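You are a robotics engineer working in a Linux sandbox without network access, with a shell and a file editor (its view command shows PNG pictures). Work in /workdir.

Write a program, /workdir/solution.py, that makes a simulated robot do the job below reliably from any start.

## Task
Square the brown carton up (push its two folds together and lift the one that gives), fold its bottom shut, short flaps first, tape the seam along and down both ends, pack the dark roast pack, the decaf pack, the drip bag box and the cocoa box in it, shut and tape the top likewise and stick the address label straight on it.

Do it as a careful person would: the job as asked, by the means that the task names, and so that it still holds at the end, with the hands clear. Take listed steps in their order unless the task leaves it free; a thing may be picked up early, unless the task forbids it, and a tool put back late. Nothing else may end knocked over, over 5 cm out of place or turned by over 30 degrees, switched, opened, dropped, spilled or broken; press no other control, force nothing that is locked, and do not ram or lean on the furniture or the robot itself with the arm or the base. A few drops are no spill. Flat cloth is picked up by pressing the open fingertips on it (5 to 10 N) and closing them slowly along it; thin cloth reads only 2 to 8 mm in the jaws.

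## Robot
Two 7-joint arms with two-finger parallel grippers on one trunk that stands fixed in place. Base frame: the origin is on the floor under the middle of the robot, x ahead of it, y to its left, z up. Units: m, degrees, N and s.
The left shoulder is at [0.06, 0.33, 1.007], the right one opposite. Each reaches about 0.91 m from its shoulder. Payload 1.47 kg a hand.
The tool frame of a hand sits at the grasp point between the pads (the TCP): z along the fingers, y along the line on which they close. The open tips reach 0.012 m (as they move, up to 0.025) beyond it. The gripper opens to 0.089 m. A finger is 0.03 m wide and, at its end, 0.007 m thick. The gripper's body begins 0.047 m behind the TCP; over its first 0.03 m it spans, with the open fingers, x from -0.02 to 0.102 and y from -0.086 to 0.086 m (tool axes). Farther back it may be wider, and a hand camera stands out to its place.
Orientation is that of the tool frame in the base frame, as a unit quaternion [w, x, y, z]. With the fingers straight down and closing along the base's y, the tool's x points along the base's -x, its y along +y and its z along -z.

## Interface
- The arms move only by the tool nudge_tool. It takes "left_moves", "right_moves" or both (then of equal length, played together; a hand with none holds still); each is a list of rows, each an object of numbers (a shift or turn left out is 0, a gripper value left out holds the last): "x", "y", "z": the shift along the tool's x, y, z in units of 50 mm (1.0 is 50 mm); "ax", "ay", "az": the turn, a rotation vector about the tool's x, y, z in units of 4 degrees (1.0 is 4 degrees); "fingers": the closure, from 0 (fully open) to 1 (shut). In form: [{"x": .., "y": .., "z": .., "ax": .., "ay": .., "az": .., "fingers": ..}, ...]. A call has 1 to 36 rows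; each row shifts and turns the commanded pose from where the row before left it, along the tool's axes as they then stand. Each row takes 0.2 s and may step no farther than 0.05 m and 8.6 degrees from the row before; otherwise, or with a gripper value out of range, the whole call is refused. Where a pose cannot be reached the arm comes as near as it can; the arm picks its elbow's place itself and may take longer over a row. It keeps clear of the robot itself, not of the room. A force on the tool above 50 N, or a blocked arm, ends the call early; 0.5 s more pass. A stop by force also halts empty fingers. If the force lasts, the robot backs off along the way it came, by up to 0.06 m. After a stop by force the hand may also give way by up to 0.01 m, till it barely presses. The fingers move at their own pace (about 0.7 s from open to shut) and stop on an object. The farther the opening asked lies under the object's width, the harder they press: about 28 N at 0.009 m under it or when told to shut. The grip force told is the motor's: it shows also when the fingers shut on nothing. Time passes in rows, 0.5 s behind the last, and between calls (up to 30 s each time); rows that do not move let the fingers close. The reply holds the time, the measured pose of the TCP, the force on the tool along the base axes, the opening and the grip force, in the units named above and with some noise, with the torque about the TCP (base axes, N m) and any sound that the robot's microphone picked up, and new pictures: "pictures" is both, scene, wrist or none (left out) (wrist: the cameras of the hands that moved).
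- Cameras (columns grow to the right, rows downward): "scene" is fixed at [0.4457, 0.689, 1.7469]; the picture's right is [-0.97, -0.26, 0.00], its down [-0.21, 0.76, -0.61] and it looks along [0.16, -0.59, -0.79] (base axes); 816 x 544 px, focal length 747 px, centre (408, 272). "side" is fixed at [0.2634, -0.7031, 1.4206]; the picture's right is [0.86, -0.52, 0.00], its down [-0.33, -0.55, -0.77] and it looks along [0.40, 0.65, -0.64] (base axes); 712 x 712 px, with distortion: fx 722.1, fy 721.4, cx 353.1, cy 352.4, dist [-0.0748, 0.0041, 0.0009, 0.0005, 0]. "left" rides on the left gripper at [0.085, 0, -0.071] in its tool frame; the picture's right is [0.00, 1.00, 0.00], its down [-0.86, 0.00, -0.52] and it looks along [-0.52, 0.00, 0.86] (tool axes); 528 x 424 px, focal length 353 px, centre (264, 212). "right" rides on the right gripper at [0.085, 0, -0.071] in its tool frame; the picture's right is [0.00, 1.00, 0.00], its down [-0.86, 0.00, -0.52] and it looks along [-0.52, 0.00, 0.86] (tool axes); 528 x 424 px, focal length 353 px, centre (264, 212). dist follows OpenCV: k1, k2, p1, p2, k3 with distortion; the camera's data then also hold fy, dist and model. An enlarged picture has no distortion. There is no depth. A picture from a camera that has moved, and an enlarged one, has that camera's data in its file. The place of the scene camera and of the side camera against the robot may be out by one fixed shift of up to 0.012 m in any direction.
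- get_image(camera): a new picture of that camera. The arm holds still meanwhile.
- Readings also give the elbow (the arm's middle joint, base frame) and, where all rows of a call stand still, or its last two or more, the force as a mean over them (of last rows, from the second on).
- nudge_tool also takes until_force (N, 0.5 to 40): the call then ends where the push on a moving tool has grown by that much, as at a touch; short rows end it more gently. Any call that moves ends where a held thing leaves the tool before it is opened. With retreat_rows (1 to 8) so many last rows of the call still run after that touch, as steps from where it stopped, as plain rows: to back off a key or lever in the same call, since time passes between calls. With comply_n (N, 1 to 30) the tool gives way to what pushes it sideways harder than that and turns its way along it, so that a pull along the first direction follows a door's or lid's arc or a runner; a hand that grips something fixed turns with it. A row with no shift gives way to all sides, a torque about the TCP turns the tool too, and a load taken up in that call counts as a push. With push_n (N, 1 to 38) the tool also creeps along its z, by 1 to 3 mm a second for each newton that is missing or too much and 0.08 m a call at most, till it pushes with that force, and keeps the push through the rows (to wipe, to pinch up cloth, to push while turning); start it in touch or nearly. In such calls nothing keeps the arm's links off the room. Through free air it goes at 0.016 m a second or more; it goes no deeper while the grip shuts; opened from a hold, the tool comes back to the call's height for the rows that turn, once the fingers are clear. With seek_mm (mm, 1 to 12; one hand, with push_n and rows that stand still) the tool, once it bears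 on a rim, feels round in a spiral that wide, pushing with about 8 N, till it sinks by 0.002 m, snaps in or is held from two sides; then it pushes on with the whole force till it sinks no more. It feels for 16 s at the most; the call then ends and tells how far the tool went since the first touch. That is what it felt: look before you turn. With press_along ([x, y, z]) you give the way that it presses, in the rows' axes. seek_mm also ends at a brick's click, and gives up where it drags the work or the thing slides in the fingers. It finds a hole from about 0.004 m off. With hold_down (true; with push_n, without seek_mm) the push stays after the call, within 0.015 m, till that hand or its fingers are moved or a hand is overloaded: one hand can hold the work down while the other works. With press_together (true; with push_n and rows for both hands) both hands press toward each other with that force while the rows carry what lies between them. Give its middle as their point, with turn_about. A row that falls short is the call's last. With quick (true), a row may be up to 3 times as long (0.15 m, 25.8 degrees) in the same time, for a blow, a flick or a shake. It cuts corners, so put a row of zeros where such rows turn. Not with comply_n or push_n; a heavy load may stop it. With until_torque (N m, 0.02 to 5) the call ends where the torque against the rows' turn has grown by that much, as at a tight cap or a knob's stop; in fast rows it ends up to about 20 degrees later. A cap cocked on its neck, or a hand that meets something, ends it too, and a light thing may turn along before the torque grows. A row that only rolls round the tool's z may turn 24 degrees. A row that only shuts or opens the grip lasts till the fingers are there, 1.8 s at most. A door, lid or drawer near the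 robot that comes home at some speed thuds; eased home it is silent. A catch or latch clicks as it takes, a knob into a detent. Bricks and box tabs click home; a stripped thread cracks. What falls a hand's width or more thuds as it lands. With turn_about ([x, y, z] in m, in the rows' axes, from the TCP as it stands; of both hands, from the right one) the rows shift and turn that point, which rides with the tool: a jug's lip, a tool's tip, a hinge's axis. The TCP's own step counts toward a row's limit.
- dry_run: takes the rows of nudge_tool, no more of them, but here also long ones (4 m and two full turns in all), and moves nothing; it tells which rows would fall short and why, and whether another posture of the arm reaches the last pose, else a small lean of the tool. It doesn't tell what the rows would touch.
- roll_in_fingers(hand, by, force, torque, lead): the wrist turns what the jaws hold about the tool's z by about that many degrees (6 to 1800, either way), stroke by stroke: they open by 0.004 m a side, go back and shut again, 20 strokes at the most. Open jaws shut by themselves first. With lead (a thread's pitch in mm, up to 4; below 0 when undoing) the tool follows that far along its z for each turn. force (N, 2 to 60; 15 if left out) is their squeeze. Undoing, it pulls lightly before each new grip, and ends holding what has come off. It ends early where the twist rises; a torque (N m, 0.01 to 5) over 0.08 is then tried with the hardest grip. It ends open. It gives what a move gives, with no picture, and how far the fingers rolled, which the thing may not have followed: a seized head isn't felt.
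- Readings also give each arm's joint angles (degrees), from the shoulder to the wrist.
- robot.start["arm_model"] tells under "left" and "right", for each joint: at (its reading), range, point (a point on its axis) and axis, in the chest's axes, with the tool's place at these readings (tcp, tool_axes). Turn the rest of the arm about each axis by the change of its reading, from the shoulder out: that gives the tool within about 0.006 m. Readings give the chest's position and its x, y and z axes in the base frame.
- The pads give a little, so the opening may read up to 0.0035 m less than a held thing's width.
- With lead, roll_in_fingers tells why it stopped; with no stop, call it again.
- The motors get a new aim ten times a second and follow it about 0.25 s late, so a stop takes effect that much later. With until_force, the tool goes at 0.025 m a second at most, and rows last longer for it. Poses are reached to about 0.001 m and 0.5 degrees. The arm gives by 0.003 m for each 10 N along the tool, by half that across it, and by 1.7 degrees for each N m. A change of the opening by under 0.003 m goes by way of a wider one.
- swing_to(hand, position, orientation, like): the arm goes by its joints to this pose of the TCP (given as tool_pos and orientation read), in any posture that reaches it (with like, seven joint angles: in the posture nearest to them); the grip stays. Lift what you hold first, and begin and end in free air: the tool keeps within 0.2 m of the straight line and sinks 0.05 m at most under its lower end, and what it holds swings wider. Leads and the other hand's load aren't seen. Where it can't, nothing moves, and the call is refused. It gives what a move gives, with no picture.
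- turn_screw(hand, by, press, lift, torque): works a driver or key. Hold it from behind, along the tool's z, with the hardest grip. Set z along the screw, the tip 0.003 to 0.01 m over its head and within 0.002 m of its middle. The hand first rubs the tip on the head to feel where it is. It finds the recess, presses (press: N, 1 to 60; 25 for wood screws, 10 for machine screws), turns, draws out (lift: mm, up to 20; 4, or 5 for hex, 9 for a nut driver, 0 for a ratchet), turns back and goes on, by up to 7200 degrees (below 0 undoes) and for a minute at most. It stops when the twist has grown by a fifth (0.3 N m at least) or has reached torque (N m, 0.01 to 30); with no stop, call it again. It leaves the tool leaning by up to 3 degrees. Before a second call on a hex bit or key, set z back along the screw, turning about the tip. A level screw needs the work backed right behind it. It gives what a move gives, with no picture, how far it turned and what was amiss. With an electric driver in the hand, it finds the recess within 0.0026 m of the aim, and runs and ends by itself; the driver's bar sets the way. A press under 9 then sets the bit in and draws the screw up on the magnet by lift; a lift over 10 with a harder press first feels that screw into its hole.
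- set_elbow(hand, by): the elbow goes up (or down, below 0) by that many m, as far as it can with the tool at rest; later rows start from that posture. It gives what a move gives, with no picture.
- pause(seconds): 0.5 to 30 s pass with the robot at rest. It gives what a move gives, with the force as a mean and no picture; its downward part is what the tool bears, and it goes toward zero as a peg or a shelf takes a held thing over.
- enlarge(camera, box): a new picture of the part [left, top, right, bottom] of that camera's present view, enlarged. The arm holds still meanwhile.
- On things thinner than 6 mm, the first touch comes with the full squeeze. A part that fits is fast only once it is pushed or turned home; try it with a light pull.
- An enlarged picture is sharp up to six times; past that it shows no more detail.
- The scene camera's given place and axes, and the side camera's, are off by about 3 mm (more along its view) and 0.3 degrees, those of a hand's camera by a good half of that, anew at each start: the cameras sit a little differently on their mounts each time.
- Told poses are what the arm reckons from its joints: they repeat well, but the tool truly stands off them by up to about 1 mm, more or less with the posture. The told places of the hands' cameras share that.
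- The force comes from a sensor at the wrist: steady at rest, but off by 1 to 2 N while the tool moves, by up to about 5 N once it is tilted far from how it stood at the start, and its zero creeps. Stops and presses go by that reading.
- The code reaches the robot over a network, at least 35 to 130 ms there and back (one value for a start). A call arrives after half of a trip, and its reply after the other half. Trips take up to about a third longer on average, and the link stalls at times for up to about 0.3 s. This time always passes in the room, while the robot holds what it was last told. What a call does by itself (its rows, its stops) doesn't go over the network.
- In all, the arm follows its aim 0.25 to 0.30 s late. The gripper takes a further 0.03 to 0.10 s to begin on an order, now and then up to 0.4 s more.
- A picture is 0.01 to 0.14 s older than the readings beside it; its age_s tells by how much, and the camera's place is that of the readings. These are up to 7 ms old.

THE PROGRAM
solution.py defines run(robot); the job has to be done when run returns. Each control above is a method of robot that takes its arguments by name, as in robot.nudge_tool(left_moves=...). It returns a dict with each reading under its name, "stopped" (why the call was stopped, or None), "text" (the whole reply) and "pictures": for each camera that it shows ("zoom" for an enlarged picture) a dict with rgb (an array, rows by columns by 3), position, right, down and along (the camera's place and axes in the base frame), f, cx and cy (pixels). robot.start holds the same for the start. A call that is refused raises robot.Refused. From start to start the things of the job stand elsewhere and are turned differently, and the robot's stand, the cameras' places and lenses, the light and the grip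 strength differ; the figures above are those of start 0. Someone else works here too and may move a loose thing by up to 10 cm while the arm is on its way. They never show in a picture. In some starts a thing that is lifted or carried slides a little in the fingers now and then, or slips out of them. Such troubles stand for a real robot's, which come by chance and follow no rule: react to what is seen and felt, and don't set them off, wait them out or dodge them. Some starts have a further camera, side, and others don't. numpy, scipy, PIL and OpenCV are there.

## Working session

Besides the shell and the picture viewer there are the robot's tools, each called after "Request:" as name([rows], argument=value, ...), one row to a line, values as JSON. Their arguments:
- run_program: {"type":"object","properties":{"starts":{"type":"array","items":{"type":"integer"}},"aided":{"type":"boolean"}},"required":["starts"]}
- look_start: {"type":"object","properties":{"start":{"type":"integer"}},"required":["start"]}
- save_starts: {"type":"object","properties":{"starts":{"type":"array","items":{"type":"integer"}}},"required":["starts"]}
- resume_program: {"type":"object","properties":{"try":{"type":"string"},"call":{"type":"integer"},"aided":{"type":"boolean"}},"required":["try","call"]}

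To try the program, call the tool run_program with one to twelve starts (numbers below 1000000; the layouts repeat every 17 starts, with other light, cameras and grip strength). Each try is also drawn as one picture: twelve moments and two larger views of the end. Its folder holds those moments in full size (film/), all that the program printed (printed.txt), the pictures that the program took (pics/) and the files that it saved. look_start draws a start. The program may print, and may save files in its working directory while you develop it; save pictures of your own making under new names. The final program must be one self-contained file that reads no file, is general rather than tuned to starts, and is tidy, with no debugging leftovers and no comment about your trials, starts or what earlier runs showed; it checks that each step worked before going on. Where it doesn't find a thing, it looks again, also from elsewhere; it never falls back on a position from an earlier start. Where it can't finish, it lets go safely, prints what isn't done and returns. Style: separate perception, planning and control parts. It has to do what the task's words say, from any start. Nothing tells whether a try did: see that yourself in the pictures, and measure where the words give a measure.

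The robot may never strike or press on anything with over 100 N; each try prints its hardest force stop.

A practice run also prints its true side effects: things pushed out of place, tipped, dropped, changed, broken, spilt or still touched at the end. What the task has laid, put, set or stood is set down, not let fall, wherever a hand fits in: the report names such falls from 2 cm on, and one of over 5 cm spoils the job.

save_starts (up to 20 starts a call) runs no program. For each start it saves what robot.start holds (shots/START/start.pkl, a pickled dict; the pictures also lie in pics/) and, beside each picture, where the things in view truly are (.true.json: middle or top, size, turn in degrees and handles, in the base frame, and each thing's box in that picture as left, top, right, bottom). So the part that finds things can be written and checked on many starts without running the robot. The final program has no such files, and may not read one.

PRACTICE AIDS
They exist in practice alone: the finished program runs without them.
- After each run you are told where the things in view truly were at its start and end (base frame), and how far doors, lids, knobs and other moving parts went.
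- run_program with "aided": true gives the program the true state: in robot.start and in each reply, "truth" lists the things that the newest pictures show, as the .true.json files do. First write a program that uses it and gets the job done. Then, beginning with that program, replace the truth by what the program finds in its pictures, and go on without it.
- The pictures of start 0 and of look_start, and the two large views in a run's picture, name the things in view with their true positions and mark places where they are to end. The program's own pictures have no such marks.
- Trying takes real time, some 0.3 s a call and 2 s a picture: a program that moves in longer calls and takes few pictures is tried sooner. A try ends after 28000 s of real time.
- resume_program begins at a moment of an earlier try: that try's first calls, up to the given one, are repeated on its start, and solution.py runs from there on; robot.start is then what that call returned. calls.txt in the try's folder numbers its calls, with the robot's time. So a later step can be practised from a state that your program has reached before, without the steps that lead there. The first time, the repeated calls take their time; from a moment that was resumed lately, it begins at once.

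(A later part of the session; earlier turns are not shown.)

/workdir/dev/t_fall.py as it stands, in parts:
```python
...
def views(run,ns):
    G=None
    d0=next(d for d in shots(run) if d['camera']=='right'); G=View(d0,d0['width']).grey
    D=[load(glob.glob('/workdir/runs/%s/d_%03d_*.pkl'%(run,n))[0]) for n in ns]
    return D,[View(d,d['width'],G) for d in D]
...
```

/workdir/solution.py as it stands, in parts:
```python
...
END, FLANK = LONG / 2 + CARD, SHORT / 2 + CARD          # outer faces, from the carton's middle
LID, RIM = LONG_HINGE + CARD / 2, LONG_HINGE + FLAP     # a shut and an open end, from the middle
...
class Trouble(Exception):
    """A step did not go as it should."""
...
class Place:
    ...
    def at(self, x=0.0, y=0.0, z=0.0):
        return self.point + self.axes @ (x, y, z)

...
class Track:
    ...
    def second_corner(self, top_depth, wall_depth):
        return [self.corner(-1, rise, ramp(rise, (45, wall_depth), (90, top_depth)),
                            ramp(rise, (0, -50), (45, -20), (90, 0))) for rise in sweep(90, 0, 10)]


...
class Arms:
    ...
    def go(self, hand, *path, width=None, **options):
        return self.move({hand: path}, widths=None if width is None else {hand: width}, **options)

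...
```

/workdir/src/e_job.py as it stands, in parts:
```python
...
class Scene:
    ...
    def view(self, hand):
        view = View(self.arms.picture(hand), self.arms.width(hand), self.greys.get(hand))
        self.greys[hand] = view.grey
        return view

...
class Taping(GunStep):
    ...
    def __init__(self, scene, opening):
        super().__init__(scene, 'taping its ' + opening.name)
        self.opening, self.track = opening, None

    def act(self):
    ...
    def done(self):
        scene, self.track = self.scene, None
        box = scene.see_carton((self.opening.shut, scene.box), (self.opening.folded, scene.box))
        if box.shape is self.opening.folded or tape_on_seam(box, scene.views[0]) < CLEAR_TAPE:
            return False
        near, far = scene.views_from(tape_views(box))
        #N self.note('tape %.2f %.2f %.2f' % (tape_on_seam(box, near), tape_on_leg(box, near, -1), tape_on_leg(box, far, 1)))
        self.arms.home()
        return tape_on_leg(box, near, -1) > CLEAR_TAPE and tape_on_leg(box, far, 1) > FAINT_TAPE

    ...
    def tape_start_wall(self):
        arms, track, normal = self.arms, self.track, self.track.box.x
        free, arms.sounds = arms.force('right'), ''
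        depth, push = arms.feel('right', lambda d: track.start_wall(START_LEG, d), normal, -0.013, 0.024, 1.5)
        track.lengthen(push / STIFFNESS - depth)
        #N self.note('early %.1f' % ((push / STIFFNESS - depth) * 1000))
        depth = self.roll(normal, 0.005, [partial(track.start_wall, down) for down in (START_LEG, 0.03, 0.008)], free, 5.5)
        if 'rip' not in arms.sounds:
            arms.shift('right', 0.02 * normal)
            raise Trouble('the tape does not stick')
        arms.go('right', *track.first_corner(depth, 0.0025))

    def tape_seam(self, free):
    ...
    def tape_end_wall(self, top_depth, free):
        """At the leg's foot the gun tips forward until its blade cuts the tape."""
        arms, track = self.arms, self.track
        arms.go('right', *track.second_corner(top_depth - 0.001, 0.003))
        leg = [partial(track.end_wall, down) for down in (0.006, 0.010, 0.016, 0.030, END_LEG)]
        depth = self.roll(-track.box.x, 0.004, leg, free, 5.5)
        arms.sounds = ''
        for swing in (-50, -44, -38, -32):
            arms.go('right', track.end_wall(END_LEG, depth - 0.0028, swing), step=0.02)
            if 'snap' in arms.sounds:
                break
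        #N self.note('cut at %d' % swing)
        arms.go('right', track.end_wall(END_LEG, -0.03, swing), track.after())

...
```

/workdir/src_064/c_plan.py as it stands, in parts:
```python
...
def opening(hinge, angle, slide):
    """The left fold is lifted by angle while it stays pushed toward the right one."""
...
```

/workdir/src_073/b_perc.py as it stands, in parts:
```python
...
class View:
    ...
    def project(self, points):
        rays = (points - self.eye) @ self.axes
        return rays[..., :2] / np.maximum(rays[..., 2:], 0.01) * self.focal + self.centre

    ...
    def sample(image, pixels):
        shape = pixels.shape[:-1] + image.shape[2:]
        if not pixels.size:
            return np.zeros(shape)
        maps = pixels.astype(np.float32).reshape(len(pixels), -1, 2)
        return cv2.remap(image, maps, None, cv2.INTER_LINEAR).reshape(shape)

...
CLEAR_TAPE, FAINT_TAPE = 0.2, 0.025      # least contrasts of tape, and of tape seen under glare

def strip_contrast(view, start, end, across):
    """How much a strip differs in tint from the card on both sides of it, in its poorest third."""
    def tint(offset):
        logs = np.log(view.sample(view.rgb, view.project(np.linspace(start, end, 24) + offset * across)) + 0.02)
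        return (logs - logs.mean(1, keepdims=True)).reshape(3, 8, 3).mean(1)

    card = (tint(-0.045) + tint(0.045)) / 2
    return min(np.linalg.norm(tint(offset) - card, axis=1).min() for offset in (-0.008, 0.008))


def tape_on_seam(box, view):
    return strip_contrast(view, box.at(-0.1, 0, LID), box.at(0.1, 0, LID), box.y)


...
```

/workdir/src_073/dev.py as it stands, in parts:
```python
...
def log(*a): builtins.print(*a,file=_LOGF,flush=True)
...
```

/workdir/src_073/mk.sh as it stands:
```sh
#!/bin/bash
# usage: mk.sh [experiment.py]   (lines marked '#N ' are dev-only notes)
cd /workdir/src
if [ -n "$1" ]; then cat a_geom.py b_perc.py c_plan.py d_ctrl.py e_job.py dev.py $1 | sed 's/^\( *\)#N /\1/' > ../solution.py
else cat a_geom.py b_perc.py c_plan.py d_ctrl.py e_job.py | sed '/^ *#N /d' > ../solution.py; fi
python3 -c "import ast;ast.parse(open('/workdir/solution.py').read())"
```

```bash
cd /workdir; python3 - <<'E'
def sub(f,a,b):
    s=open(f).read(); assert s.count(a)==1,(f,a,s.count(a)); open(f,'w').write(s.replace(a,b))
sub('src/b_perc.py','''def strip_contrast(view, start, end, across):
    """How much a strip differs in tint from the card on both sides of it, in its poorest third."""
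    def tint(offset):
        logs = np.log(view.sample(view.rgb, view.project(np.linspace(start, end, 24) + offset * across)) + 0.02)
        return (logs - logs.mean(1, keepdims=True)).reshape(3, 8, 3).mean(1)
''','''def strip_contrast(view, start, end, across):
    """How much a strip differs in tint from the card on both sides of it, in its poorest centimetre."""
    parts = math.ceil(np.linalg.norm(end - start) / 0.01)

    def tint(offset):
        logs = np.log(view.sample(view.rgb, view.project(np.linspace(start, end, 8 * parts) + offset * across)) + 0.02)
        return (logs - logs.mean(1, keepdims=True)).reshape(parts, 8, 3).mean(1)
''')
sub('src/b_perc.py','box.at(-0.1, 0, LID), box.at(0.1, 0, LID)','box.at(0.008 - END, 0, LID), box.at(END - 0.008, 0, LID)')
sub('src/e_job.py','''        self.opening, self.track = opening, None
''','''        self.opening, self.track, self.in_one_piece = opening, None, False
''')
sub('src/e_job.py','''        if box.shape is self.opening.folded or tape_on_seam(box, scene.views[0]) < CLEAR_TAPE:
''','''        if box.shape is self.opening.folded or not self.in_one_piece or tape_on_seam(box, scene.views[0]) < CLEAR_TAPE:
''')
sub('src/e_job.py','''            raise Trouble('the tape does not stick')
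''','''            raise Trouble('the tape does not stick')
        arms.sounds = ''
''')
sub('src/e_job.py','''        arms.go('right', *track.second_corner(top_depth - 0.001, 0.003))
''','''        arms.go('right', *track.second_corner(top_depth - 0.001, 0.003))
        self.in_one_piece = 'snap' not in arms.sounds
''')
E
src/mk.sh; sed -n 546,812p solution.py
```

```text
SHOULDERS = {hand: np.array([0.06, 0.33 * SIDE[hand], 1.007]) for hand in HANDS}
READY_POSTURE = [0.0, -33.0, 0.0, 135.0, 0.0, 58.0, 0.0]        # joint angles of either arm
ELBOW_OUT_POSTURE = [-35.0, 40.0, 45.0, 80.0, 80.0, 35.0, 100.0]   # of the right arm, before taping


def work_place(label):
    """Where the carton stands: before the robot, with room for a good between it and the feeder."""
    return Place((0.608, np.clip(label.point[1] - 0.31, -0.072, -0.036), TABLE), WORK_YAW)


def is_near(place, other, gap, turn):
    return place.gap_to(other) < gap and abs(wrap(place.yaw - other.yaw)) < turn


def leaning(toward=0.0, tilt=0.0, camera=0.0):
    """Fingers down with the camera toward one azimuth, then the wrist leant toward another."""
    return rot(heading(toward + 90), tilt) @ frame(-Z, heading(camera))


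def shifted(pose, shift):
    return pose[0] + shift, pose[1]


def closure(width):
    return float(np.clip(1 - width / FULL_WIDTH, 0, 1))


def stretch(hand, pose):
    """The share of the arm's reach that a pose takes."""
    x, y, z = (pose[0] - SHOULDERS[hand]) @ pose[1]
    return math.hypot(math.hypot(x, y) - 0.076, z - 0.247) / 0.648


def raised(hand, pose, height, reach=0.975):
    """The pose moved up to a height, and leant toward the shoulder as far as the reach needs."""
    point = pose[0] * (1, 1, 0) + height * Z
    axis = heading(azimuth_of(SHOULDERS[hand] - point) + 90)
    poses = [(point, rot(axis, tilt) @ pose[1]) for tilt in range(0, 45, 3)]
    return next((pose for pose in poses if stretch(hand, pose) < reach), poses[-1])


def lifting_clear(hand, pose, top=1.10):
    """A path straight up from among the things."""
    heights = sweep(pose[0][2], max(pose[0][2] + 0.01, top), 0.04)
    return [raised(hand, pose, height, 0.995) for height in heights]


def turning(hand, start, end):
    """A path between poses with the fingers down that does not wind the wrist up."""
    point = (start[0] + end[0]) / 2
    outward = azimuth_of(point - SHOULDERS[hand])
    camera = outward + sum(wrap(azimuth_of(pose[1][:, 0]) - outward) for pose in (start, end)) / 2
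    return [raised(hand, (point, leaning(camera=camera)), point[2]), end]


def ready_pose(hand):
    return np.array([0.45, 0.30 * SIDE[hand], 1.08]), leaning(180, 20)


def viewing(eye, target, up=Z):
    """The pose that puts a hand's camera at eye, looking at target."""
    along, down = frame(np.subtract(target, eye), -up).T[[2, 0]]
    axes = Rotation.from_matrix(np.column_stack([np.cross(down, along), down, along]) @ CAMERA_AXES.T).as_matrix()
    return eye - axes @ CAMERA_POINT, axes


def table_view(hand, aside=0.25):
    """A hand's camera high over its half of the table; the fingers hide only the table's edge."""
    return viewing(np.array([0.44, aside * SIDE[hand], 1.29]), (0.60, aside * SIDE[hand], TABLE), X)


def table_views(*hands, asides=(0.25, 0.45, 0.12)):
    return [{hand: table_view(hand, aside) for hand in hands} for aside in asides]


def close_view(hand, point):
    """A hand's camera nearly over a point, higher than the carton."""
    outward = unit((point - SHOULDERS[hand]) * (1, 1, 0))
    back = max(0.03, np.linalg.norm((point - SHOULDERS[hand])[:2]) - 0.62)
    eye = (point - back * outward) * (1, 1, 0) + 1.15 * Z
    return viewing(eye, point - 0.02 * outward, outward)


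def tape_views(box):
    """Each hand's camera looks at one end wall."""
    return {'left': viewing(box.at(-0.30, 0.06, 0.30), box.at(-0.13, 0, 0)),
            'right': viewing(box.at(0.22, -0.22, 0.30), box.at(0.11, 0, 0))}


def carton_view(hand, point):
    """A hand's camera looks down at the carton from its own side, over the fingers."""
    eye = np.array([0.41, point[1] + 0.24 * SIDE[hand], point[2] + 0.41])
    return viewing(eye, point + (eye - point) * (0.3, 0.3, 0) - 0.04 * Z, point - eye + Z)


def touching(point, normal, axes):
    """Shut fingertips, centred over point, just touch the face that has this outward normal."""
    middle = axes[:, 2] * TIP
    return point - middle + normal * ((middle - TIP_CORNERS @ axes.T) @ normal).max(), axes


def pivoting(point, normal, axes):
    """The foremost corner of the shut fingertips is at point."""
    corners = TIP_CORNERS[:4] @ axes.T
    return point - corners[np.argmin(corners @ normal)], axes


# Squaring up. The hinge is the crease on the table between the flat carton's two lower walls.

FOLD_HEIGHT = {'left': 0.0032, 'right': 0.010}       # where a fingertip bites into its fold
SQUEEZE, OVERBEND = 0.022, 134


def hinge_of_flat(flat):
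    return Place(flat.at(0, (SHORT - LONG) / 2) * (1, 1, 0) + TABLE * Z, flat.yaw)


def hinge_of_tube(tube, angle):
    return Place(tube.at(0, (SHORT - LONG * cos(angle)) / 2) * (1, 1, 0) + TABLE * Z, tube.yaw)


def tube_on(hinge):
    return Place(hinge.at(0, -SHORT / 2, END), hinge.yaw)


def squaring_slide(hinge):
    """How far the carton is drawn to the left while it opens, to end before the robot."""
    return float(np.clip(0.065 - hinge.point[1], 0.07, 0.17))


def fold_pose(hinge, hand, aside, height, tilt):
    axes = leaning(hinge.yaw + 90 * SIDE[hand], tilt, hinge.yaw)
    return hinge.at(0, aside, height + FOLD_HEIGHT[hand]) - axes @ (0, 0.006 * SIDE[hand], TIP), axes


def squeezing(hinge, gap, height=0.0):
    """The shut fingertips outside the two folds."""
    return {'left': fold_pose(hinge, 'left', LONG + gap, height, 12),
            'right': fold_pose(hinge, 'right', -SHORT - gap, height, 12)}


def unfolding(hinge, angle, slide):
    """The left fold is lifted by angle while it stays pushed toward the right one."""
    along, across = ramp(angle, (6, 0.022), (20, 0.0073), (80, 0.0073), (95, 0.0036)), ramp(angle, (0, 0), (20, 0.0014))
    inward = along * cos(angle) + across * sin(angle)
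    down = max(0, along * sin(angle) - across * cos(angle)) * min(1, angle / 20) / 3
    aside = ramp(angle, (30, 0), (90, slide))
    return {'left': fold_pose(hinge, 'left', aside + LONG * cos(angle) - inward, LONG * sin(angle) - down,
                              ramp(angle, (20, 12), (90, 45))),
            'right': fold_pose(hinge, 'right', aside - SHORT + max(0, inward), ramp(angle, (20, 0), (80, 0.002)),
                               ramp(angle, (20, 12), (80, 42)))}


def bending(hinge, angle, radius=0.2, gap=0.004):
    """The left fingertips on the left wall, which stands at this angle."""
    return fold_pose(hinge, 'left', radius * cos(angle) + gap * sin(angle), radius * sin(angle) - gap * cos(angle), 45)


def beside_wall(hinge, angle):
    point, axes = bending(hinge, angle)
    return raised('left', (point + 0.07 * Y - 0.02 * X, axes), point[2] + 0.08)


# Carrying the carton between both hands

CLAMP_ROLL = 15     # of the right hand, so that its wrist can turn the carton right over


def clamp_poses(box, gap, grip):
    """The open right hand square on one long wall and the left fingertip as a pivot opposite it."""
    axes = box.axes @ rot(Y, CLAMP_ROLL) @ frame(Y, -Z)
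    right = box.at(grip[0], -FLANK - gap - tip_length(FULL_WIDTH), grip[1]), axes
    toward = 90 + ramp(box.yaw, (-47, -8), (-15, 0))
    left = pivoting(box.at(grip[0], FLANK + gap, grip[1]), box.y, leaning(toward, 57, toward - 90))
    return {'left': left, 'right': right}


def clamp_approach(box, grip):
    """Where the hands come from, and go to, over the things on the table."""
    poses = clamp_poses(box, 0.02, grip)
    return {'left': shifted(poses['left'], 0.08 * (Y + Z) - 0.03 * X),
            'right': shifted(poses['right'], 0.10 * Z - 0.02 * box.y)}


def resting_height(pitch, bottom):
    """How high the middle of a carton on the table is; bottom is how far that end stands out."""
    upright = cos(pitch)
    return TABLE + END * abs(sin(pitch)) + (RIM * upright if upright > 0 else -bottom * upright)


def set_down(place):
    return place.lifted(resting_height(place.pitch, LID) - 0.001 - place.point[2])


def stand_up_path(tube, work):
    """From lying on a short wall to standing bottom-up at the work place, just off the table."""
    path = []
    for t in sweep(0, 1, 1 / 18):
        point = tube.point + t * (work.point - tube.point) * X
        point[2] = resting_height(90 * t - 90, RIM) + ramp(t, (0, 0.015), (0.3, 0.03), (1, 0.055))
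        path.append(Place(point, tube.yaw, 90 * t - 90))
    start, end = path[-1].point, work.point + (RIM + 0.055) * Z
    return path + [Place(start + min(1, 1.6 * t) * (end - start), tube.yaw + t * (work.yaw - tube.yaw))
                   for t in sweep(0, 1, 1 / 12)]


def turn_over_path(box, work):
    """From bottom-up to upright at the work place, just off the table."""
    path = []
    for t in sweep(0, 1, 1 / 36):
        point = box.point + min(1, 3 * t) * (work.point - box.point) - 0.04 * sin(180 * t) * box.x
        point[2] = resting_height(-180 * t, LID) + ramp(t, (0, 0.02), (0.1, 0.05))
        path.append(Place(point, box.yaw + min(1, 3 * t) * (work.yaw - box.yaw), -180 * t))
    return path


# Folding and holding the flaps

CREASE, SEAM_HOLD_WIDTH = 97, 0.066     # how far a short flap is bent; the jaws astride the seam


def short_flap_pose(box, end, angle, lift=0.0):
    """The right fingertips bear down on the edge of a short flap that is folded by angle."""
    inward = -end * box.x
    along, outer = Z * cos(angle) + inward * sin(angle), Z * sin(angle) - inward * cos(angle)
    axes = leaning(box.yaw - 90, ramp(angle, (25, 20), (80, 5)), box.yaw)
    edge = (box.at(end * LONG / 2, 0, SHORT_HINGE) + along * (FLAP - ramp(angle, (50, 0), (95, 0.006)))
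            + outer * CARD * min(1, 0.5 + angle / 10) + inward * ramp(angle, (0, 0), (5, 0.0015), (25, 0)))
    press = ramp(angle, (20, 0.007), (45, 0.0035), (90, 0.0023))
    return edge + (lift - press) * Z - axes @ (0, -0.006 * np.sign(axes[2, 1]), TIP), axes


def short_flaps_hold(box, height):
    """The open left hand bridges both short flaps, beside the right long flap's sweep."""
    axes = leaning(box.yaw + 180, ramp(height, (0.0, 0), (0.04, 4), (0.07, 10), (0.12, 16)), box.yaw + 90)
    along = ramp(height, (0.02, -0.015), (0.06, -0.002))
    return box.at(along, 0.03, SHORT_HINGE + CARD + height) - axes[:, 2] * tip_length(FULL_WIDTH), axes


def flap_hand(box, hand):
    return leaning(90, 45, 0) if hand == 'left' else leaning(box.yaw - 90, 45, box.yaw)


def long_flap_pose(box, hand, angle, gap):
    """A hand's fingertips over the outer face of its long flap, which is folded by angle."""
    inward, along = -SIDE[hand] * box.y, -0.03 if hand == 'left' else 0.0
    up, outer = Z * cos(angle) + inward * sin(angle), Z * sin(angle) - inward * cos(angle)
    point = box.at(along, SIDE[hand] * SHORT / 2, LONG_HINGE) + up * ramp(angle, (40, 0.073), (90, 0.055))
    return touching(point + outer * (CARD + gap), outer, flap_hand(box, hand))


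def beside_long_flap(box, hand):
    return shifted(long_flap_pose(box, hand, 0, 0.05 if hand == 'left' else 0.09), 0.06 * Z)


def seam_hold(box, height):
    """The half-open left hand astride the seam, on the half that the gun comes to last."""
    axes = leaning(box.yaw + 180, 25, box.yaw)
    return box.at(-0.05, 0, LID + height + 0.016 * sin(25)) - axes[:, 2] * tip_length(SEAM_HOLD_WIDTH), axes


def flank_hold(box, height):
    """The shut left hand on the left long flap, clear of the gun's track."""
    return touching(box.at(-0.03, 0.072, LID + height), Z, flap_hand(box, 'left'))


# The tape gun
```

```bash
cd /workdir; sed -n 884,1160p solution.py
```

```text
                            ramp(rise, (0, -50), (45, -20), (90, 0))) for rise in sweep(90, 0, 10)]


# The goods: where they may lie, how they are slid aside and how they are picked up

BACK_OF_TABLE = Block.standing((1.08, 0.0), 0, (0.4, 2.0, 0.4))      # where the leaflet stands


def hand_points(pose, width):
    """Points all over a hand."""
    half = width / 2
    parts = [((-0.037, -0.052, -0.19), (0.037, 0.052, -0.047)), ((-0.058, -0.03, -0.12), (0.108, 0.03, -0.066)),
             ((-0.018, -0.055 - 0.36 * width, -0.09), (0.018, 0.055 + 0.36 * width, -0.05))]
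    for side in (-1, 1):
        parts += [((-0.016, side * half, -0.012), (0.016, side * (half + 0.013), tip_length(width))),
                  ((-0.018, side * half, -0.05), (0.018, side * (half + 0.024), -0.012))]
    points = np.concatenate([np.stack(np.meshgrid(*np.linspace(low, high, 5).T), -1).reshape(-1, 3) for low, high in parts])
    return pose[0] + points @ pose[1].T


def fits(hand, pose, width, obstacles, margin=0.005):
    """The arm reaches the pose, its wrist is not wound up, and the hand touches nothing."""
    outward = azimuth_of(pose[0] - SHOULDERS[hand])
    if stretch(hand, pose) > 0.994 or abs(wrap(azimuth_of(pose[1][:, 0]) - outward)) > 135:
        return False
    points = hand_points(pose, width)
    return all(block.distance(points) > margin for block in obstacles)


def share_out(goods):
    """The hand for each good: the left one takes the two that lie on the left."""
    names = sorted(goods, key=lambda name: -goods[name].point[1])
    return dict(zip(names, ('left', 'left', 'right', 'right')))


def carton_block(box, top=RIM):
    return Block.standing(box.point, box.yaw, (2 * END, 2 * FLANK, box.point[2] + top - TABLE))


def feeder_block(label):
    return Block.standing(label.at(0.028), label.yaw, (0.12, 0.12, FEEDER_TOP - TABLE))


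def label_block(label):
    return Block.standing(label.point, label.yaw, (LABEL_LENGTH, LABEL_WIDTH, FEEDER_TOP + 0.003 - TABLE))


def gun_blocks(gun):
    return [Block.standing(gun.at(-0.12, -0.026), gun.yaw, (0.14, 0.025, 0.045)),
            Block.standing(gun.at(0.032, -0.008), gun.yaw, (0.175, 0.126, 0.058))]


def work_room(flat, work, gun):
    """The parts of the table that must be free to square up and turn the carton and to take the gun."""
    return [Block.standing(flat.point, flat.yaw, (0.06, LONG + SHORT + 0.10, 0.1)),
            Block.standing(gun.at(*GUN_GRIP), gun.yaw, (0.05, 0.10, 0.1)),
            Block.standing(work.point, work.yaw, (2 * END + 0.08, 2 * FLANK + 0.08, 0.1)),
            Block.standing(work.at(0, -0.2), work.yaw, (0.21, 0.3, 0.1))]


STACK_GRIP, STACK_GAP = 0.041, 0.007      # from the carton's middle: a packing hand, a good's inner end
GOOD_GRIP_DEPTH, GOOD_GRIP_PLAY = 0.008, 0.016


def good_grasp(good, camera):
    """The hand over the good, with its camera toward one end: the hand's back then clears the carton."""
    offset = max(0, good.size[0] / 2 + STACK_GAP - STACK_GRIP)
    point = good.point + offset * heading(camera) + (good.size[2] / 2 - GOOD_GRIP_DEPTH) * Z
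    return point, leaning(camera=camera)


def find_grasp(hand, good, obstacles):
    """A free grasp from which the good can be lifted straight up, or None."""
    if any(good.clearance(block) < 0.002 for block in obstacles if block.top > good.top + 0.02):
        return None
    outward = azimuth_of(good.point - SHOULDERS[hand])
    for camera in sorted((good.yaw, good.yaw + 180), key=lambda azimuth: abs(wrap(azimuth - outward))):
        if fits(hand, good_grasp(good, camera), good.size[1] + GOOD_GRIP_PLAY, obstacles + [BACK_OF_TABLE]):
            return good_grasp(good, camera)
    return None


def find_slide(hand, good, in_the_way, obstacles, acceptable):
    """The shortest slide over the table to an acceptable place: the pose of shut fingertips on
    the good's top and their shift, or None."""
    inward = azimuth_of(SHOULDERS[hand] - good.point)
    presses = [touching(good.at(z=good.size[2] / 2), Z, leaning(toward, tilt, inward + 180))
               for toward, tilt in ((inward, 0), (inward, 20), (inward, 38), (90 * SIDE[hand], 25))]
    presses = [pose for pose in presses if fits(hand, pose, 0, obstacles)]
    near = [(block, min(0.008, good.clearance(block) - 0.001)) for block in in_the_way]
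    directions = list(range(0, 360, 15))
    for length in sweep(0.01, 0.3, 0.01):
        found = []
        for direction in directions[:]:
            shift = length * heading(direction)
            there = good.moved(shift)
            if any(there.clearance(block) < least for block, least in near):
                directions.remove(direction)
            elif (there.outline()[:, 0].min() > TABLE_EDGE + 0.002 and abs(there.point[1]) < 0.5
                  and acceptable(there) and acceptable(good.moved(shift * (1 + 0.012 / length)))):
                found += [(min(there.clearance(block) for block in obstacles), pose, shift * (1 + 0.008 / length))
                          for pose in presses if fits(hand, shifted(pose, shift), 0, obstacles)][:1]
        if found:
            return max(found, key=lambda option: option[0])[1:]
    return None


def find_clearing(hand, good, solid, label, flat, work, room):
    """A slide that takes a good out of the work room, if possible to where it can be picked up."""
    obstacles = solid + [label_block(label)]
    later = obstacles + [carton_block(Place(work.point + LID * Z, work.yaw))]

    def outside(there):
        return all(there.clearance(block) > 0 for block in room)

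    def handy(there):
        return outside(there) and find_grasp(hand, there, later) is not None

    in_the_way = solid + [flat, BACK_OF_TABLE]
    return (find_slide(hand, good, in_the_way, obstacles, handy)
            or find_slide(hand, good, in_the_way, obstacles, outside))


def on_end(good):
    return good.size[2] > good.size[0]


def find_lay_down(hand, good, obstacles):
    """For a good that is held on end: the nearest free pose in which it is tipped nearly flat, or None."""
    thickness, width, length = good.size
    spots = [np.array([x, y * SIDE[hand], TABLE]) for x in sweep(0.52, 0.82, 0.02) for y in sweep(0.12, 0.54, 0.02)]
    for spot, turn in product(sorted(spots, key=lambda spot: np.linalg.norm(spot - good.point)), (0, -35, 35, -70, 70)):
        lying = Block.standing(spot, azimuth_of(spot - SHOULDERS[hand]) + turn, (length, width, thickness))
        tipped = Place(spot + length / 2 * lying.x, lying.yaw, -65)
        pose = tipped.at(thickness / 2, 0, length - GOOD_GRIP_DEPTH), tipped.axes @ frame(-Z, X)
        if (lying.outline()[:, 0].min() > TABLE_EDGE + 0.01 and min(map(lying.clearance, obstacles)) > 0.015
                and fits(hand, pose, width + GOOD_GRIP_PLAY, obstacles, 0.015) and find_grasp(hand, lying, obstacles)):
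            return pose
    return None


def carton_floor(box):
    return box.point[2] - SHORT_HINGE + CARD / 2


def good_in_stack(box, hand, good, packed):
    """Where a hand sets a good down: each hand has one end of the carton, and the good's x, like
    the hand's camera, points to the other end."""
    good = Block.standing(box.at(-SIDE[hand] * (good.size[0] / 2 + STACK_GAP)), box.yaw + 90 - 90 * SIDE[hand], good.size)
    below = [other.top for other in packed
             if good.clearance(Block.standing(other.point, other.yaw, other.size - (0.024, 0.01, 0))) < 0]
    return good.moved((max(below + [carton_floor(box)]) - TABLE) * Z)


def stack_entry(box, hand, good):
    """The hand comes down clear of the end wall, and then moves toward it."""
    return shifted(good_grasp(good, good.yaw), SIDE[hand] * 0.018 * box.x)


# A fallen gun is taken by its handle and laid out anew in its own lane

GUN_NOSE, FETCH_OPENING = 0.118, 0.066
HIDING_PLACES = np.array([(0.82, -0.1, TABLE), (0.68, -0.65, TABLE)])      # behind the carton, and far right


def in_lane(gun, place):
    return abs((gun.point - place.point) @ place.y) < 0.06 and abs(wrap(gun.yaw - place.yaw)) < 30


def on_plate(gun):
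    return gun.z[2] > 0.7


def on_edge(gun):
    return abs(gun.z[2]) < 0.7


def handle_spot(gun):
    """A gun that has to be turned over is held by its tail, so that it hangs nose down."""
    return np.array([-0.095 if on_plate(gun) else -0.148, GUN_GRIP[1], 0.0])


def roll_block(gun):
    return Block(gun.point, gun.yaw, (0.09, 0.09, 0.108 if on_edge(gun) else 0.058))


def find_handle_grasp(gun, obstacles):
    """The squarest and most upright free grasp across the handle, or None."""
    spot, along = gun.at(*handle_spot(gun)), azimuth_of(gun.z if on_edge(gun) else gun.y) + 90
    turns = product(range(-30, 31, 15), range(-45, 46, 9), (0, 180))
    for twist, tilt, about in sorted(turns, key=lambda turn: 2 * abs(turn[0]) + abs(turn[1])):
        axes = leaning(along + twist, tilt, along + twist + about)
        back = max(0, TABLE + 0.003 - hand_points((spot, axes), 0.03)[:, 2].min()) / cos(tilt)
        grasp = spot - back * axes[:, 2], axes
        if back < 0.021 and fits('right', grasp, FETCH_OPENING, obstacles + [roll_block(gun)]):
            return grasp
    return None


def find_gun_slide(gun, obstacles):
    """A good long slide by its roll that frees the gun's handle and keeps its nose on the table, or None."""
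    def free(roll):
        there = Place(roll.point, gun.yaw, gun.pitch, gun.roll)
        return (there.gap_to(gun) > 0.055 and there.at(GUN_NOSE)[0] > TABLE_EDGE
                and find_handle_grasp(there, obstacles) is not None)

    return find_slide('right', roll_block(gun), obstacles, obstacles, free)


def gun_lane(place):
    """Where a fetched gun is laid: in line with its place, near the robot, and a little aslant so
    that the wrist can take it either way round."""
    point = place.at((0.69 - place.point[0]) / place.x[0])
    return Place(point, max(place.yaw, azimuth_of(point - 0.16 * X - SHOULDERS['right']) + 22, 4))


class Laying:
    """The right hand's poses that lay a fetched gun in its lane: the nose is set on the table, and
    the handle comes down round it. The hand is turned so that the side plate ends underneath; a gun
    that is held by its flanks is tipped toward the plate at the end."""

    def __init__(self, gun, grasp, lane):
        outward = grasp[1][:, 1] @ (gun.z if on_edge(gun) else -gun.y) > 0
        self.lane, self.camera = lane, lane.yaw + (0 if outward else 180)
        self.length = GUN_NOSE - handle_spot(gun)[0]
        self.steepest, self.lean = (45, 14) if on_plate(gun) else (90, 62)
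        self.rest, self.tip, aside = (0.075, -40, -0.04) if on_edge(gun) else (0.038, 0, 0)
        self.nose = lane.at(GUN_NOSE, GUN_GRIP[1] + aside, TABLE - GUN_MIDDLE)

    def pose(self, slope, radius):
        axes = leaning(self.lane.yaw + 180, ramp(slope, (0, 0), (60, self.lean)), self.camera)
        point = Place(self.nose, self.lane.yaw, slope).at(-radius, 0, self.rest * cos(slope))
        return point, rot(self.lane.x, ramp(slope, (0, self.tip), (25, 0))) @ axes

    def hanging(self, gap):
        return self.pose(self.steepest, self.length + gap)

    def above(self):
        return raised('right', (self.lane.at(-0.08), leaning(camera=self.camera)), self.hanging(0.08)[0][2], 0.93)

    def arc(self, start):
        radius = np.linalg.norm(start[0] - self.nose)
        return [self.pose(slope, radius) for slope in sweep(self.steepest, 0, 6)]


# The label is pinched by the end that overhangs the feeder, and goes on the left flap

LABEL_PINCH, LABEL_ASIDE = 0.017, 0.045
LABEL_WAYPOINT = np.array([0.60, 0.34, 1.02]), leaning(180, 70)


def label_hold(label, tilt, ahead=0.0, height=0.0):
    """The left fingertips round the near end of a label that lies at this place."""
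    axes = frame(label.x * cos(tilt) - Z * sin(tilt), -label.y)
    return label.at(LABEL_PINCH - LABEL_LENGTH / 2 + ahead, 0, height) - TIP * axes[:, 2], axes


def label_spot(box):
    return Place(box.at(0, LABEL_ASIDE, LID), box.yaw)


def label_laying(spot, height):
    """The label's far end rests where it belongs while its near end is held at this height."""
    free = LABEL_LENGTH - LABEL_PINCH
    ahead = free - math.sqrt(free ** 2 - min(height, 0.05) ** 2)
    return label_hold(spot, ramp(height, (0.012, 27), (0.05, 20)), ahead, height)


def label_dab(spot, x, y, height):
    return touching(spot.at(x, y, height), Z, leaning(spot.yaw - 90, 15, spot.yaw + 90))


# ----------------------------------------------------------------------------------------------
# Control
# ----------------------------------------------------------------------------------------------
STIFFNESS = 1150.0      # N/m, of a hand that is aimed into something firm
```

```bash
cd /workdir; sed -n 1500,1642p solution.py; sed -n 1948,2116p solution.py
```

```text
class Survey(Step):
    def act(self):
        for hand in sorted(HANDS, key=lambda hand: SIDE[hand] * self.arms.aim[hand][0][1]):
            self.arms.swing(hand, table_view(hand), READY_POSTURE)
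        self.scene.see_all()

    def done(self):
        return self.scene.work is not None


class Squaring(Step):
    TRIES = 4

    def __init__(self, scene):
        super().__init__(scene, 'squaring the carton up')
        self.hinge = None       # of the opened carton

    def act(self):
        if self.hinge is None:
            self.make_room()
            self.open_up(hinge_of_flat(self.scene.see_flat()))
        else:
            self.bend_again(self.scene.box)

    def done(self):
        if self.hinge is not None and self.scene.lies_flat(tube_on(self.hinge)):
            self.hinge = None
        return self.hinge is not None and -5 < self.scene.see_carton((TUBE, tube_on(self.hinge))).skew < 16

    def make_room(self):
        """Slide the goods away from where the hands and the carton have to go."""
        def in_the_way():
            return [name for name, good in scene.goods.items() if min(good.clearance(block) for block in room) < -0.002]

        scene = self.scene
        room = work_room(scene.flat, scene.work, scene.gun)
        for _ in range(3):
            for name in in_the_way():
                good, hand = scene.see_good(name), scene.hand_for[name]
                slide = find_clearing(hand, good, scene.solids(name), scene.label, scene.flat, scene.work, room)
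                if slide is not None and name in in_the_way():
                    self.arms.slide(hand, *slide)
                    scene.see_good(name)
        if in_the_way():
            raise Trouble('the %s is in the way' % in_the_way()[0])

    def lift_fold(self, hinge):
        """Push the folds together and lift the left one; the hands feel whether it comes along."""
        arms = self.arms
        arms.go_both({hand: raised(hand, pose, 1.02) for hand, pose in squeezing(hinge, 0.02).items()},
                     squeezing(hinge, 0.012, 0.06), widths=dict.fromkeys(HANDS, 0))
        arms.settle()
        if not arms.go_both(squeezing(hinge, 0.01), guard=10):
            raise Trouble('there is no room beside the folds')
        free = arms.squeeze(hinge.y)
        arms.go_both(squeezing(hinge, -SQUEEZE), step=0.002)
        arms.go_both(*[unfolding(hinge, angle, 0) for angle in sweep(0, 10, 1)])
        if arms.squeeze(hinge.y) - free < 8:
            raise Trouble('the fold does not give')
        arms.go_both(*[unfolding(hinge, angle, 0) for angle in sweep(10, 30, 2.5)])
        if arms.squeeze(hinge.y) - free < 2:
            raise Trouble('the fold has slipped off the fingertips')

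    def open_up(self, hinge):
        arms, slide = self.arms, squaring_slide(hinge)
        self.lift_fold(hinge)
        arms.go_both(*[unfolding(hinge, angle, slide) for angle in sweep(30, 96, 2.5)])
        arms.go('right', *[shifted(arms.aim['right'], up * Z - aside * hinge.y)
                           for aside, up in ((0.03, 0.01), (0.06, 0.08), (0.14, 0.22))], step=0.025)
        self.hinge = Place(hinge.at(0, slide), hinge.yaw)
        self.overbend([bending(self.hinge, angle, ramp(angle, (113, 0.222), (124, 0.2)),
                               ramp(angle, (110, 0), (115, 0.004))) for angle in sweep(96, OVERBEND, 2.5)], 15)

    def bend_again(self, tube):
        if tube.skew > 0:
            raise Trouble('the walls lean too far past square')
        self.hinge = hinge_of_tube(tube, 90 + tube.skew)
        self.arms.go('left', beside_wall(self.hinge, 75 + tube.skew), width=0)
        self.overbend([bending(self.hinge, angle) for angle in sweep(72 + tube.skew, OVERBEND, 3)], 12)

    def overbend(self, path, seconds):
        """Hold the walls well past square, so that they spring back to square."""
        arms = self.arms
        arms.go('left', *path)
        arms.wait(seconds)
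        arms.go('left', *[bending(self.hinge, angle) for angle in sweep(OVERBEND, 62, 4)], beside_wall(self.hinge, 62))
        arms.home()


class Carrying(Step):
    """A step in which the carton is turned between both hands."""

    def clamp(self, box, grip):
        """Close in on the long walls; gives the gap that squeezes them firmly enough."""
        arms = self.arms
        arms.go_both(clamp_approach(box, grip), clamp_poses(box, 0.02, grip), widths={'left': 0, 'right': FULL_WIDTH})
        arms.settle()
        free, gap = arms.squeeze(box.y), 0.002
        while gap > -0.03:
            arms.go_both(clamp_poses(box, gap, grip), step=0.006)
            squeeze = arms.squeeze(box.y) - free
            if squeeze > 9:
                return gap
            gap -= max(0.001, (10.5 - max(squeeze, 4)) / 1300)
        raise Trouble('the hands have not met the carton')

    def carry(self, box, path, grip):
        def follow(places, gap, **options):
            self.arms.go_both(*[clamp_poses(place, gap, grip) for place in places], **options)

        gap, down = self.clamp(box, grip), set_down(path[-1])
        follow([box.lifted(0.012)] + path, gap, step=0.015, turn=6)
        follow([down.lifted(0.014)], gap, step=0.015)
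        follow([down], gap, step=0.004)
        follow([down], gap + 0.014, step=0.004)
        self.arms.go_both(clamp_poses(down, 0.02, grip), clamp_approach(down, grip))
        self.arms.home()


class StandingUp(Carrying):
    def act(self):
        self.carry(self.scene.box, stand_up_path(self.scene.box, self.scene.work), (0.025, -0.01))

    def done(self):
        scene = self.scene
        return scene.see_carton((BOTTOM.open, scene.work), (TUBE, scene.box), (TUBE, scene.work)).shape is BOTTOM.open


class TurningOver(Carrying):
    def act(self):
        self.carry(self.scene.box, turn_over_path(self.scene.box, self.scene.work), (0, -0.02))

    def done(self):
        """The bottom's tape now shows at the foot of the near end wall."""
        scene = self.scene
        if tape_on_leg(scene.see_carton((TOP.open, scene.work)), scene.views[0], -1, -1) > CLEAR_TAPE:
            return True
        if tape_on_seam(scene.see_carton((BOTTOM.shut, scene.box)), scene.views[0]) < CLEAR_TAPE:
            raise Trouble('the carton lies on its side')
        return False


        self.arms.set_elbow('right', 1.3)


class Packing(Step):
    TRIES = 4

    def __init__(self, scene, name):
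        super().__init__(scene, 'packing the ' + name)
        self.name, self.grasp = name, None

    @property
    def hand(self):
        return self.scene.hand_for[self.name]

    def act(self):
        for _ in range(3):
            self.pick()
            if not on_end(self.scene.goods[self.name]):
                self.put_in()
                return
            self.lay_flat()

    def done(self):
        scene, hand = self.scene, self.hand
        good = good_in_stack(scene.box, hand, scene.goods[self.name], scene.packed)
        self.arms.go(hand, self.high(stack_entry(scene.box, hand, good)))
        good = find_good([scene.view(hand)], self.name, good, (good.top - good.size[2], carton_floor(scene.box)))
        self.arms.home(hand)
        box = scene.see_carton((TOP.open, scene.box))
        if good is None or carton_block(box).distance(good.point) > -0.015:
            return False
        scene.packed.append(good)
        del scene.goods[self.name]
        return True

    def put_back(self):
        self.arms.go(self.hand, *turning(self.hand, self.arms.aim[self.hand], self.high(self.grasp)),
                     shifted(self.grasp, 0.075 * Z))
        self.set_down(self.grasp)
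        self.arms.go(self.hand, shifted(self.grasp, 0.075 * Z), self.high(self.grasp))

    def high(self, pose):
        """The pose at a height where the carried good clears the carton's flaps."""
        return raised(self.hand, pose, self.scene.box.point[2] + RIM + 0.022 + self.scene.goods[self.name].size[2])

    def surroundings(self):
        """What is in the way of a good that is slid over the table, and what is in the way of the hand."""
        solid = self.scene.solids(self.name) + [carton_block(self.scene.box)]
        return solid, solid + [label_block(self.scene.label)]

    def reach(self):
        """Bring the open hand over the good, which is first slid free if need be; gives the grasp."""
        arms, scene, hand, name = self.arms, self.scene, self.hand, self.name
        solid, obstacles = self.surroundings()
        for _ in range(5):
            good = scene.see_good(name)
            grasp = find_grasp(hand, good, obstacles)
            if grasp is None:
                slide = find_slide(hand, good, solid, obstacles, lambda there: find_grasp(hand, there, obstacles))
                if slide is None:
                    break
                arms.slide(hand, *slide)
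                scene.goods[name] = good.moved(slide[1])
                continue
            arms.go(hand, self.high(grasp), shifted(grasp, 0.075 * Z), width=good.size[1] + GOOD_GRIP_PLAY)
            arms.settle(hand)
            near = find_good([scene.view(hand)], name, good)
            if near is not None and near.gap_to(good) < 0.012:
                scene.goods[name] = near
                return good_grasp(near, azimuth_of(grasp[1][:, 0]) + wrap(near.yaw - good.yaw, 180))
            arms.go(hand, self.high(grasp))
        raise Trouble('it cannot be reached')

    def pick(self):
        arms, hand = self.arms, self.hand
        self.grasp = grasp = self.reach()
        width = self.scene.goods[self.name].size[1]
        arms.go(hand, shifted(grasp, 0.035 * Z))
        if not arms.go(hand, grasp, guard=8) or abs(arms.grip(hand, 0) - width) > 0.006:
            arms.grip(hand, width + GOOD_GRIP_PLAY)
            raise Trouble('the fingers have missed it')
        arms.carrying[hand] = True
        arms.go(hand, shifted(grasp, 0.02 * Z), step=0.01)
        arms.go(hand, shifted(grasp, 0.075 * Z), self.high(grasp))

    def lay_flat(self):
        """A good that has fallen on its end is too tall for the carton."""
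        arms, hand = self.arms, self.hand
        pose = find_lay_down(hand, self.scene.goods[self.name], self.surroundings()[1])
        if pose is None:
            raise Trouble('there is no room to lay it flat')
        over = self.high((pose[0], leaning(camera=azimuth_of(pose[1][:, 0]))))
        arms.go(hand, *turning(hand, arms.aim[hand], over), shifted(pose, 0.12 * Z), shifted(pose, 0.03 * Z))
        arms.settle(hand)
        self.set_down(pose)
        arms.go(hand, shifted(pose, 0.03 * Z), shifted(pose, 0.12 * Z), over)
        arms.home(hand)

    def put_in(self):
        arms, scene, hand = self.arms, self.scene, self.hand
        good = good_in_stack(scene.box, hand, scene.goods[self.name], scene.packed)
        spot, entry = good_grasp(good, good.yaw), stack_entry(scene.box, hand, good)
        arms.go(hand, *turning(hand, arms.aim[hand], self.high(entry)))
        arms.settle(hand)
        clear = max([other.top - good.top + good.size[2] for other in scene.packed] + [0]) + 0.022
        if not arms.go(hand, shifted(entry, clear * Z), shifted(spot, clear * Z), guard=9):
            raise Trouble('it does not go in')
        self.set_down(spot)
        arms.go(hand, shifted(spot, 0.04 * Z), shifted(entry, 0.06 * Z), self.high(entry), step=0.025)

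    def set_down(self, pose):
        """Lower the good until it bears, though it may have slid in the fingers, and let it go."""
        arms, hand = self.arms, self.hand
        if arms.go(hand, shifted(pose, 0.006 * Z), guard=7):
            arms.feel(hand, lambda depth: shifted(pose, -depth * Z), Z, -0.002, 0.055, 3.0)
        elif arms.aim[hand][0][2] > pose[0][2] + 0.022:
            raise Trouble('something is in its way')
        arms.release(hand, self.scene.goods[self.name].size[1] + 0.012)


class Labelling(Step):
    TRIES = 2

    def act(self):
        spot = label_spot(self.scene.box)
        self.peel(self.scene.see_label())
        self.lay(spot)

    def done(self):
        scene = self.scene
        spot = label_spot(scene.see_carton((TOP.shut, scene.box)))
        label = find_label(scene.views, spot.point[2])
        return label is not None and label.gap_to(spot) < 0.02 and abs(wrap(label.yaw - spot.yaw, 180)) < 5

    def peel(self, label):
        arms = self.arms
        arms.go('left', LABEL_WAYPOINT, label_hold(label, 22, -0.04, 0.12), label_hold(label, 20, -0.04, 0.003), width=0.028)
        arms.settle('left')
        arms.go('left', label_hold(label, 17, 0, 0.003), step=0.01)
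        arms.grip('left', 0.008)
        arms.grip('left', 0)
        arms.go('left', label_hold(label, 17, 0, 0.012), label_hold(label, 17, -0.01, 0.05), step=0.005)
        arms.go('left', label_hold(label, 17, -0.02, 0.16), step=0.02)

    def lay(self, spot):
        """The far end goes down first and is dabbed on; then the near end is let go and dabbed."""
        def dab(x, y):
            arms.go('right', shifted(arms.aim['right'], (depth + 0.01) * Z), label_dab(spot, x, y, 0.01),
                    label_dab(spot, x, y, -depth), step=0.008)

        arms = self.arms
        arms.go('left', label_laying(spot, 0.12), label_laying(spot, 0.065), step=0.02)
        arms.settle('left')
        arms.go('left', *[label_laying(spot, height) for height in sweep(0.065, 0.012, 0.004)])
        arms.go('right', label_dab(spot, 0.035, 0, 0.12), label_dab(spot, 0.035, 0, 0.03), width=0)
        arms.settle('right')
        depth, _ = arms.feel('right', lambda depth: label_dab(spot, 0.035, 0, -depth), Z, 0.0, 0.02, 5)
        dab(0, 0)
        arms.grip('left', 0.008)
        arms.shift('left', 0.003 * Z - 0.03 * spot.x, step=0.003)
        arms.shift('left', 0.06 * Z - 0.03 * spot.x)
        arms.home('left')
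        for x, y in ((-1, 0), (-1, 1), (0, 1), (1, 1), (1, -1), (0, -1), (-1, -1)):
            dab(0.037 * x, 0.03 * y)
        arms.shift('right', 0.08 * Z)
        arms.home('right')


def job_steps(scene):
```

```bash
cd /workdir; python3 dev/lint.py 2>&1 | tail -8; diff src_073/solution_clean.py solution.py; rm -rf src_077; cp -r src src_077; cp solution.py src_077/solution_clean.py
```

```text
unused local self in put_back
unused local gap in follow
unused local gap in act
unused local track in tape_seam
unused globals ['middle', 'radius', 'run']
unused attrs []
foreign attrs ['CHAIN_APPROX_SIMPLE', 'COLOR_RGB2HSV', 'GaussianBlur', 'INTER_LINEAR', 'MORPH_CLOSE', 'MORPH_OPEN', 'RETR_EXTERNAL', 'Refused', 'T', 'abs', 'append', 'arange', 'argmax', 'argmin', 'array', 'as_matrix', 'as_quat', 'as_rotvec', 'asarray', 'astype', 'atan2', 'ceil', 'clip', 'column_stack', 'concatenate', 'contourArea', 'convexHull', 'copy', 'cos', 'cross', 'cumsum', 'cvtColor', 'degrees', 'extend', 'fillConvexPoly', 'findContours', 'float32', 'from_euler', 'from_matrix', 'from_quat', 'from_rotvec', 'fromkeys', 'fun', 'get', 'get_image', 'groups', 'hypot', 'int32', 'interp', 'items', 'join', 'linalg', 'linspace', 'log', 'max', 'maximum', 'mean', 'median', 'meshgrid', 'min', 'minAreaRect', 'minimum', 'morphologyEx', 'norm', 'ones', 'pop', 'ptp', 'radians', 'remap', 'remove', 'reshape', 'search', 'sign', 'sin', 'split', 'sqrt', 'stack', 'start', 'subtract', 'sum', 'tile', 'tolist', 'uint8', 'update', 'values', 'zeros']
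long lines [1885, 2086] lines 2152
518c518,520
<     """How much a strip differs in tint from the card on both sides of it, in its poorest third."""
---
>     """How much a strip differs in tint from the card on both sides of it, in its poorest centimetre."""
>     parts = math.ceil(np.linalg.norm(end - start) / 0.01)
> 
520,521c522,523
<         logs = np.log(view.sample(view.rgb, view.project(np.linspace(start, end, 24) + offset * across)) + 0.02)
<         return (logs - logs.mean(1, keepdims=True)).reshape(3, 8, 3).mean(1)
---
>         logs = np.log(view.sample(view.rgb, view.project(np.linspace(start, end, 8 * parts) + offset * across)) + 0.02)
>         return (logs - logs.mean(1, keepdims=True)).reshape(parts, 8, 3).mean(1)
528c530
<     return strip_contrast(view, box.at(-0.1, 0, LID), box.at(0.1, 0, LID), box.y)
---
>     return strip_contrast(view, box.at(0.008 - END, 0, LID), box.at(END - 0.008, 0, LID), box.y)
1821c1823
<         self.opening, self.track = opening, None
---
>         self.opening, self.track, self.in_one_piece = opening, None, False
1836c1838
<         if box.shape is self.opening.folded or tape_on_seam(box, scene.views[0]) < CLEAR_TAPE:
---
>         if box.shape is self.opening.folded or not self.in_one_piece or tape_on_seam(box, scene.views[0]) < CLEAR_TAPE:
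1914a1917
>         arms.sounds = ''
1929a1933
>         self.in_one_piece = 'snap' not in arms.sounds
```

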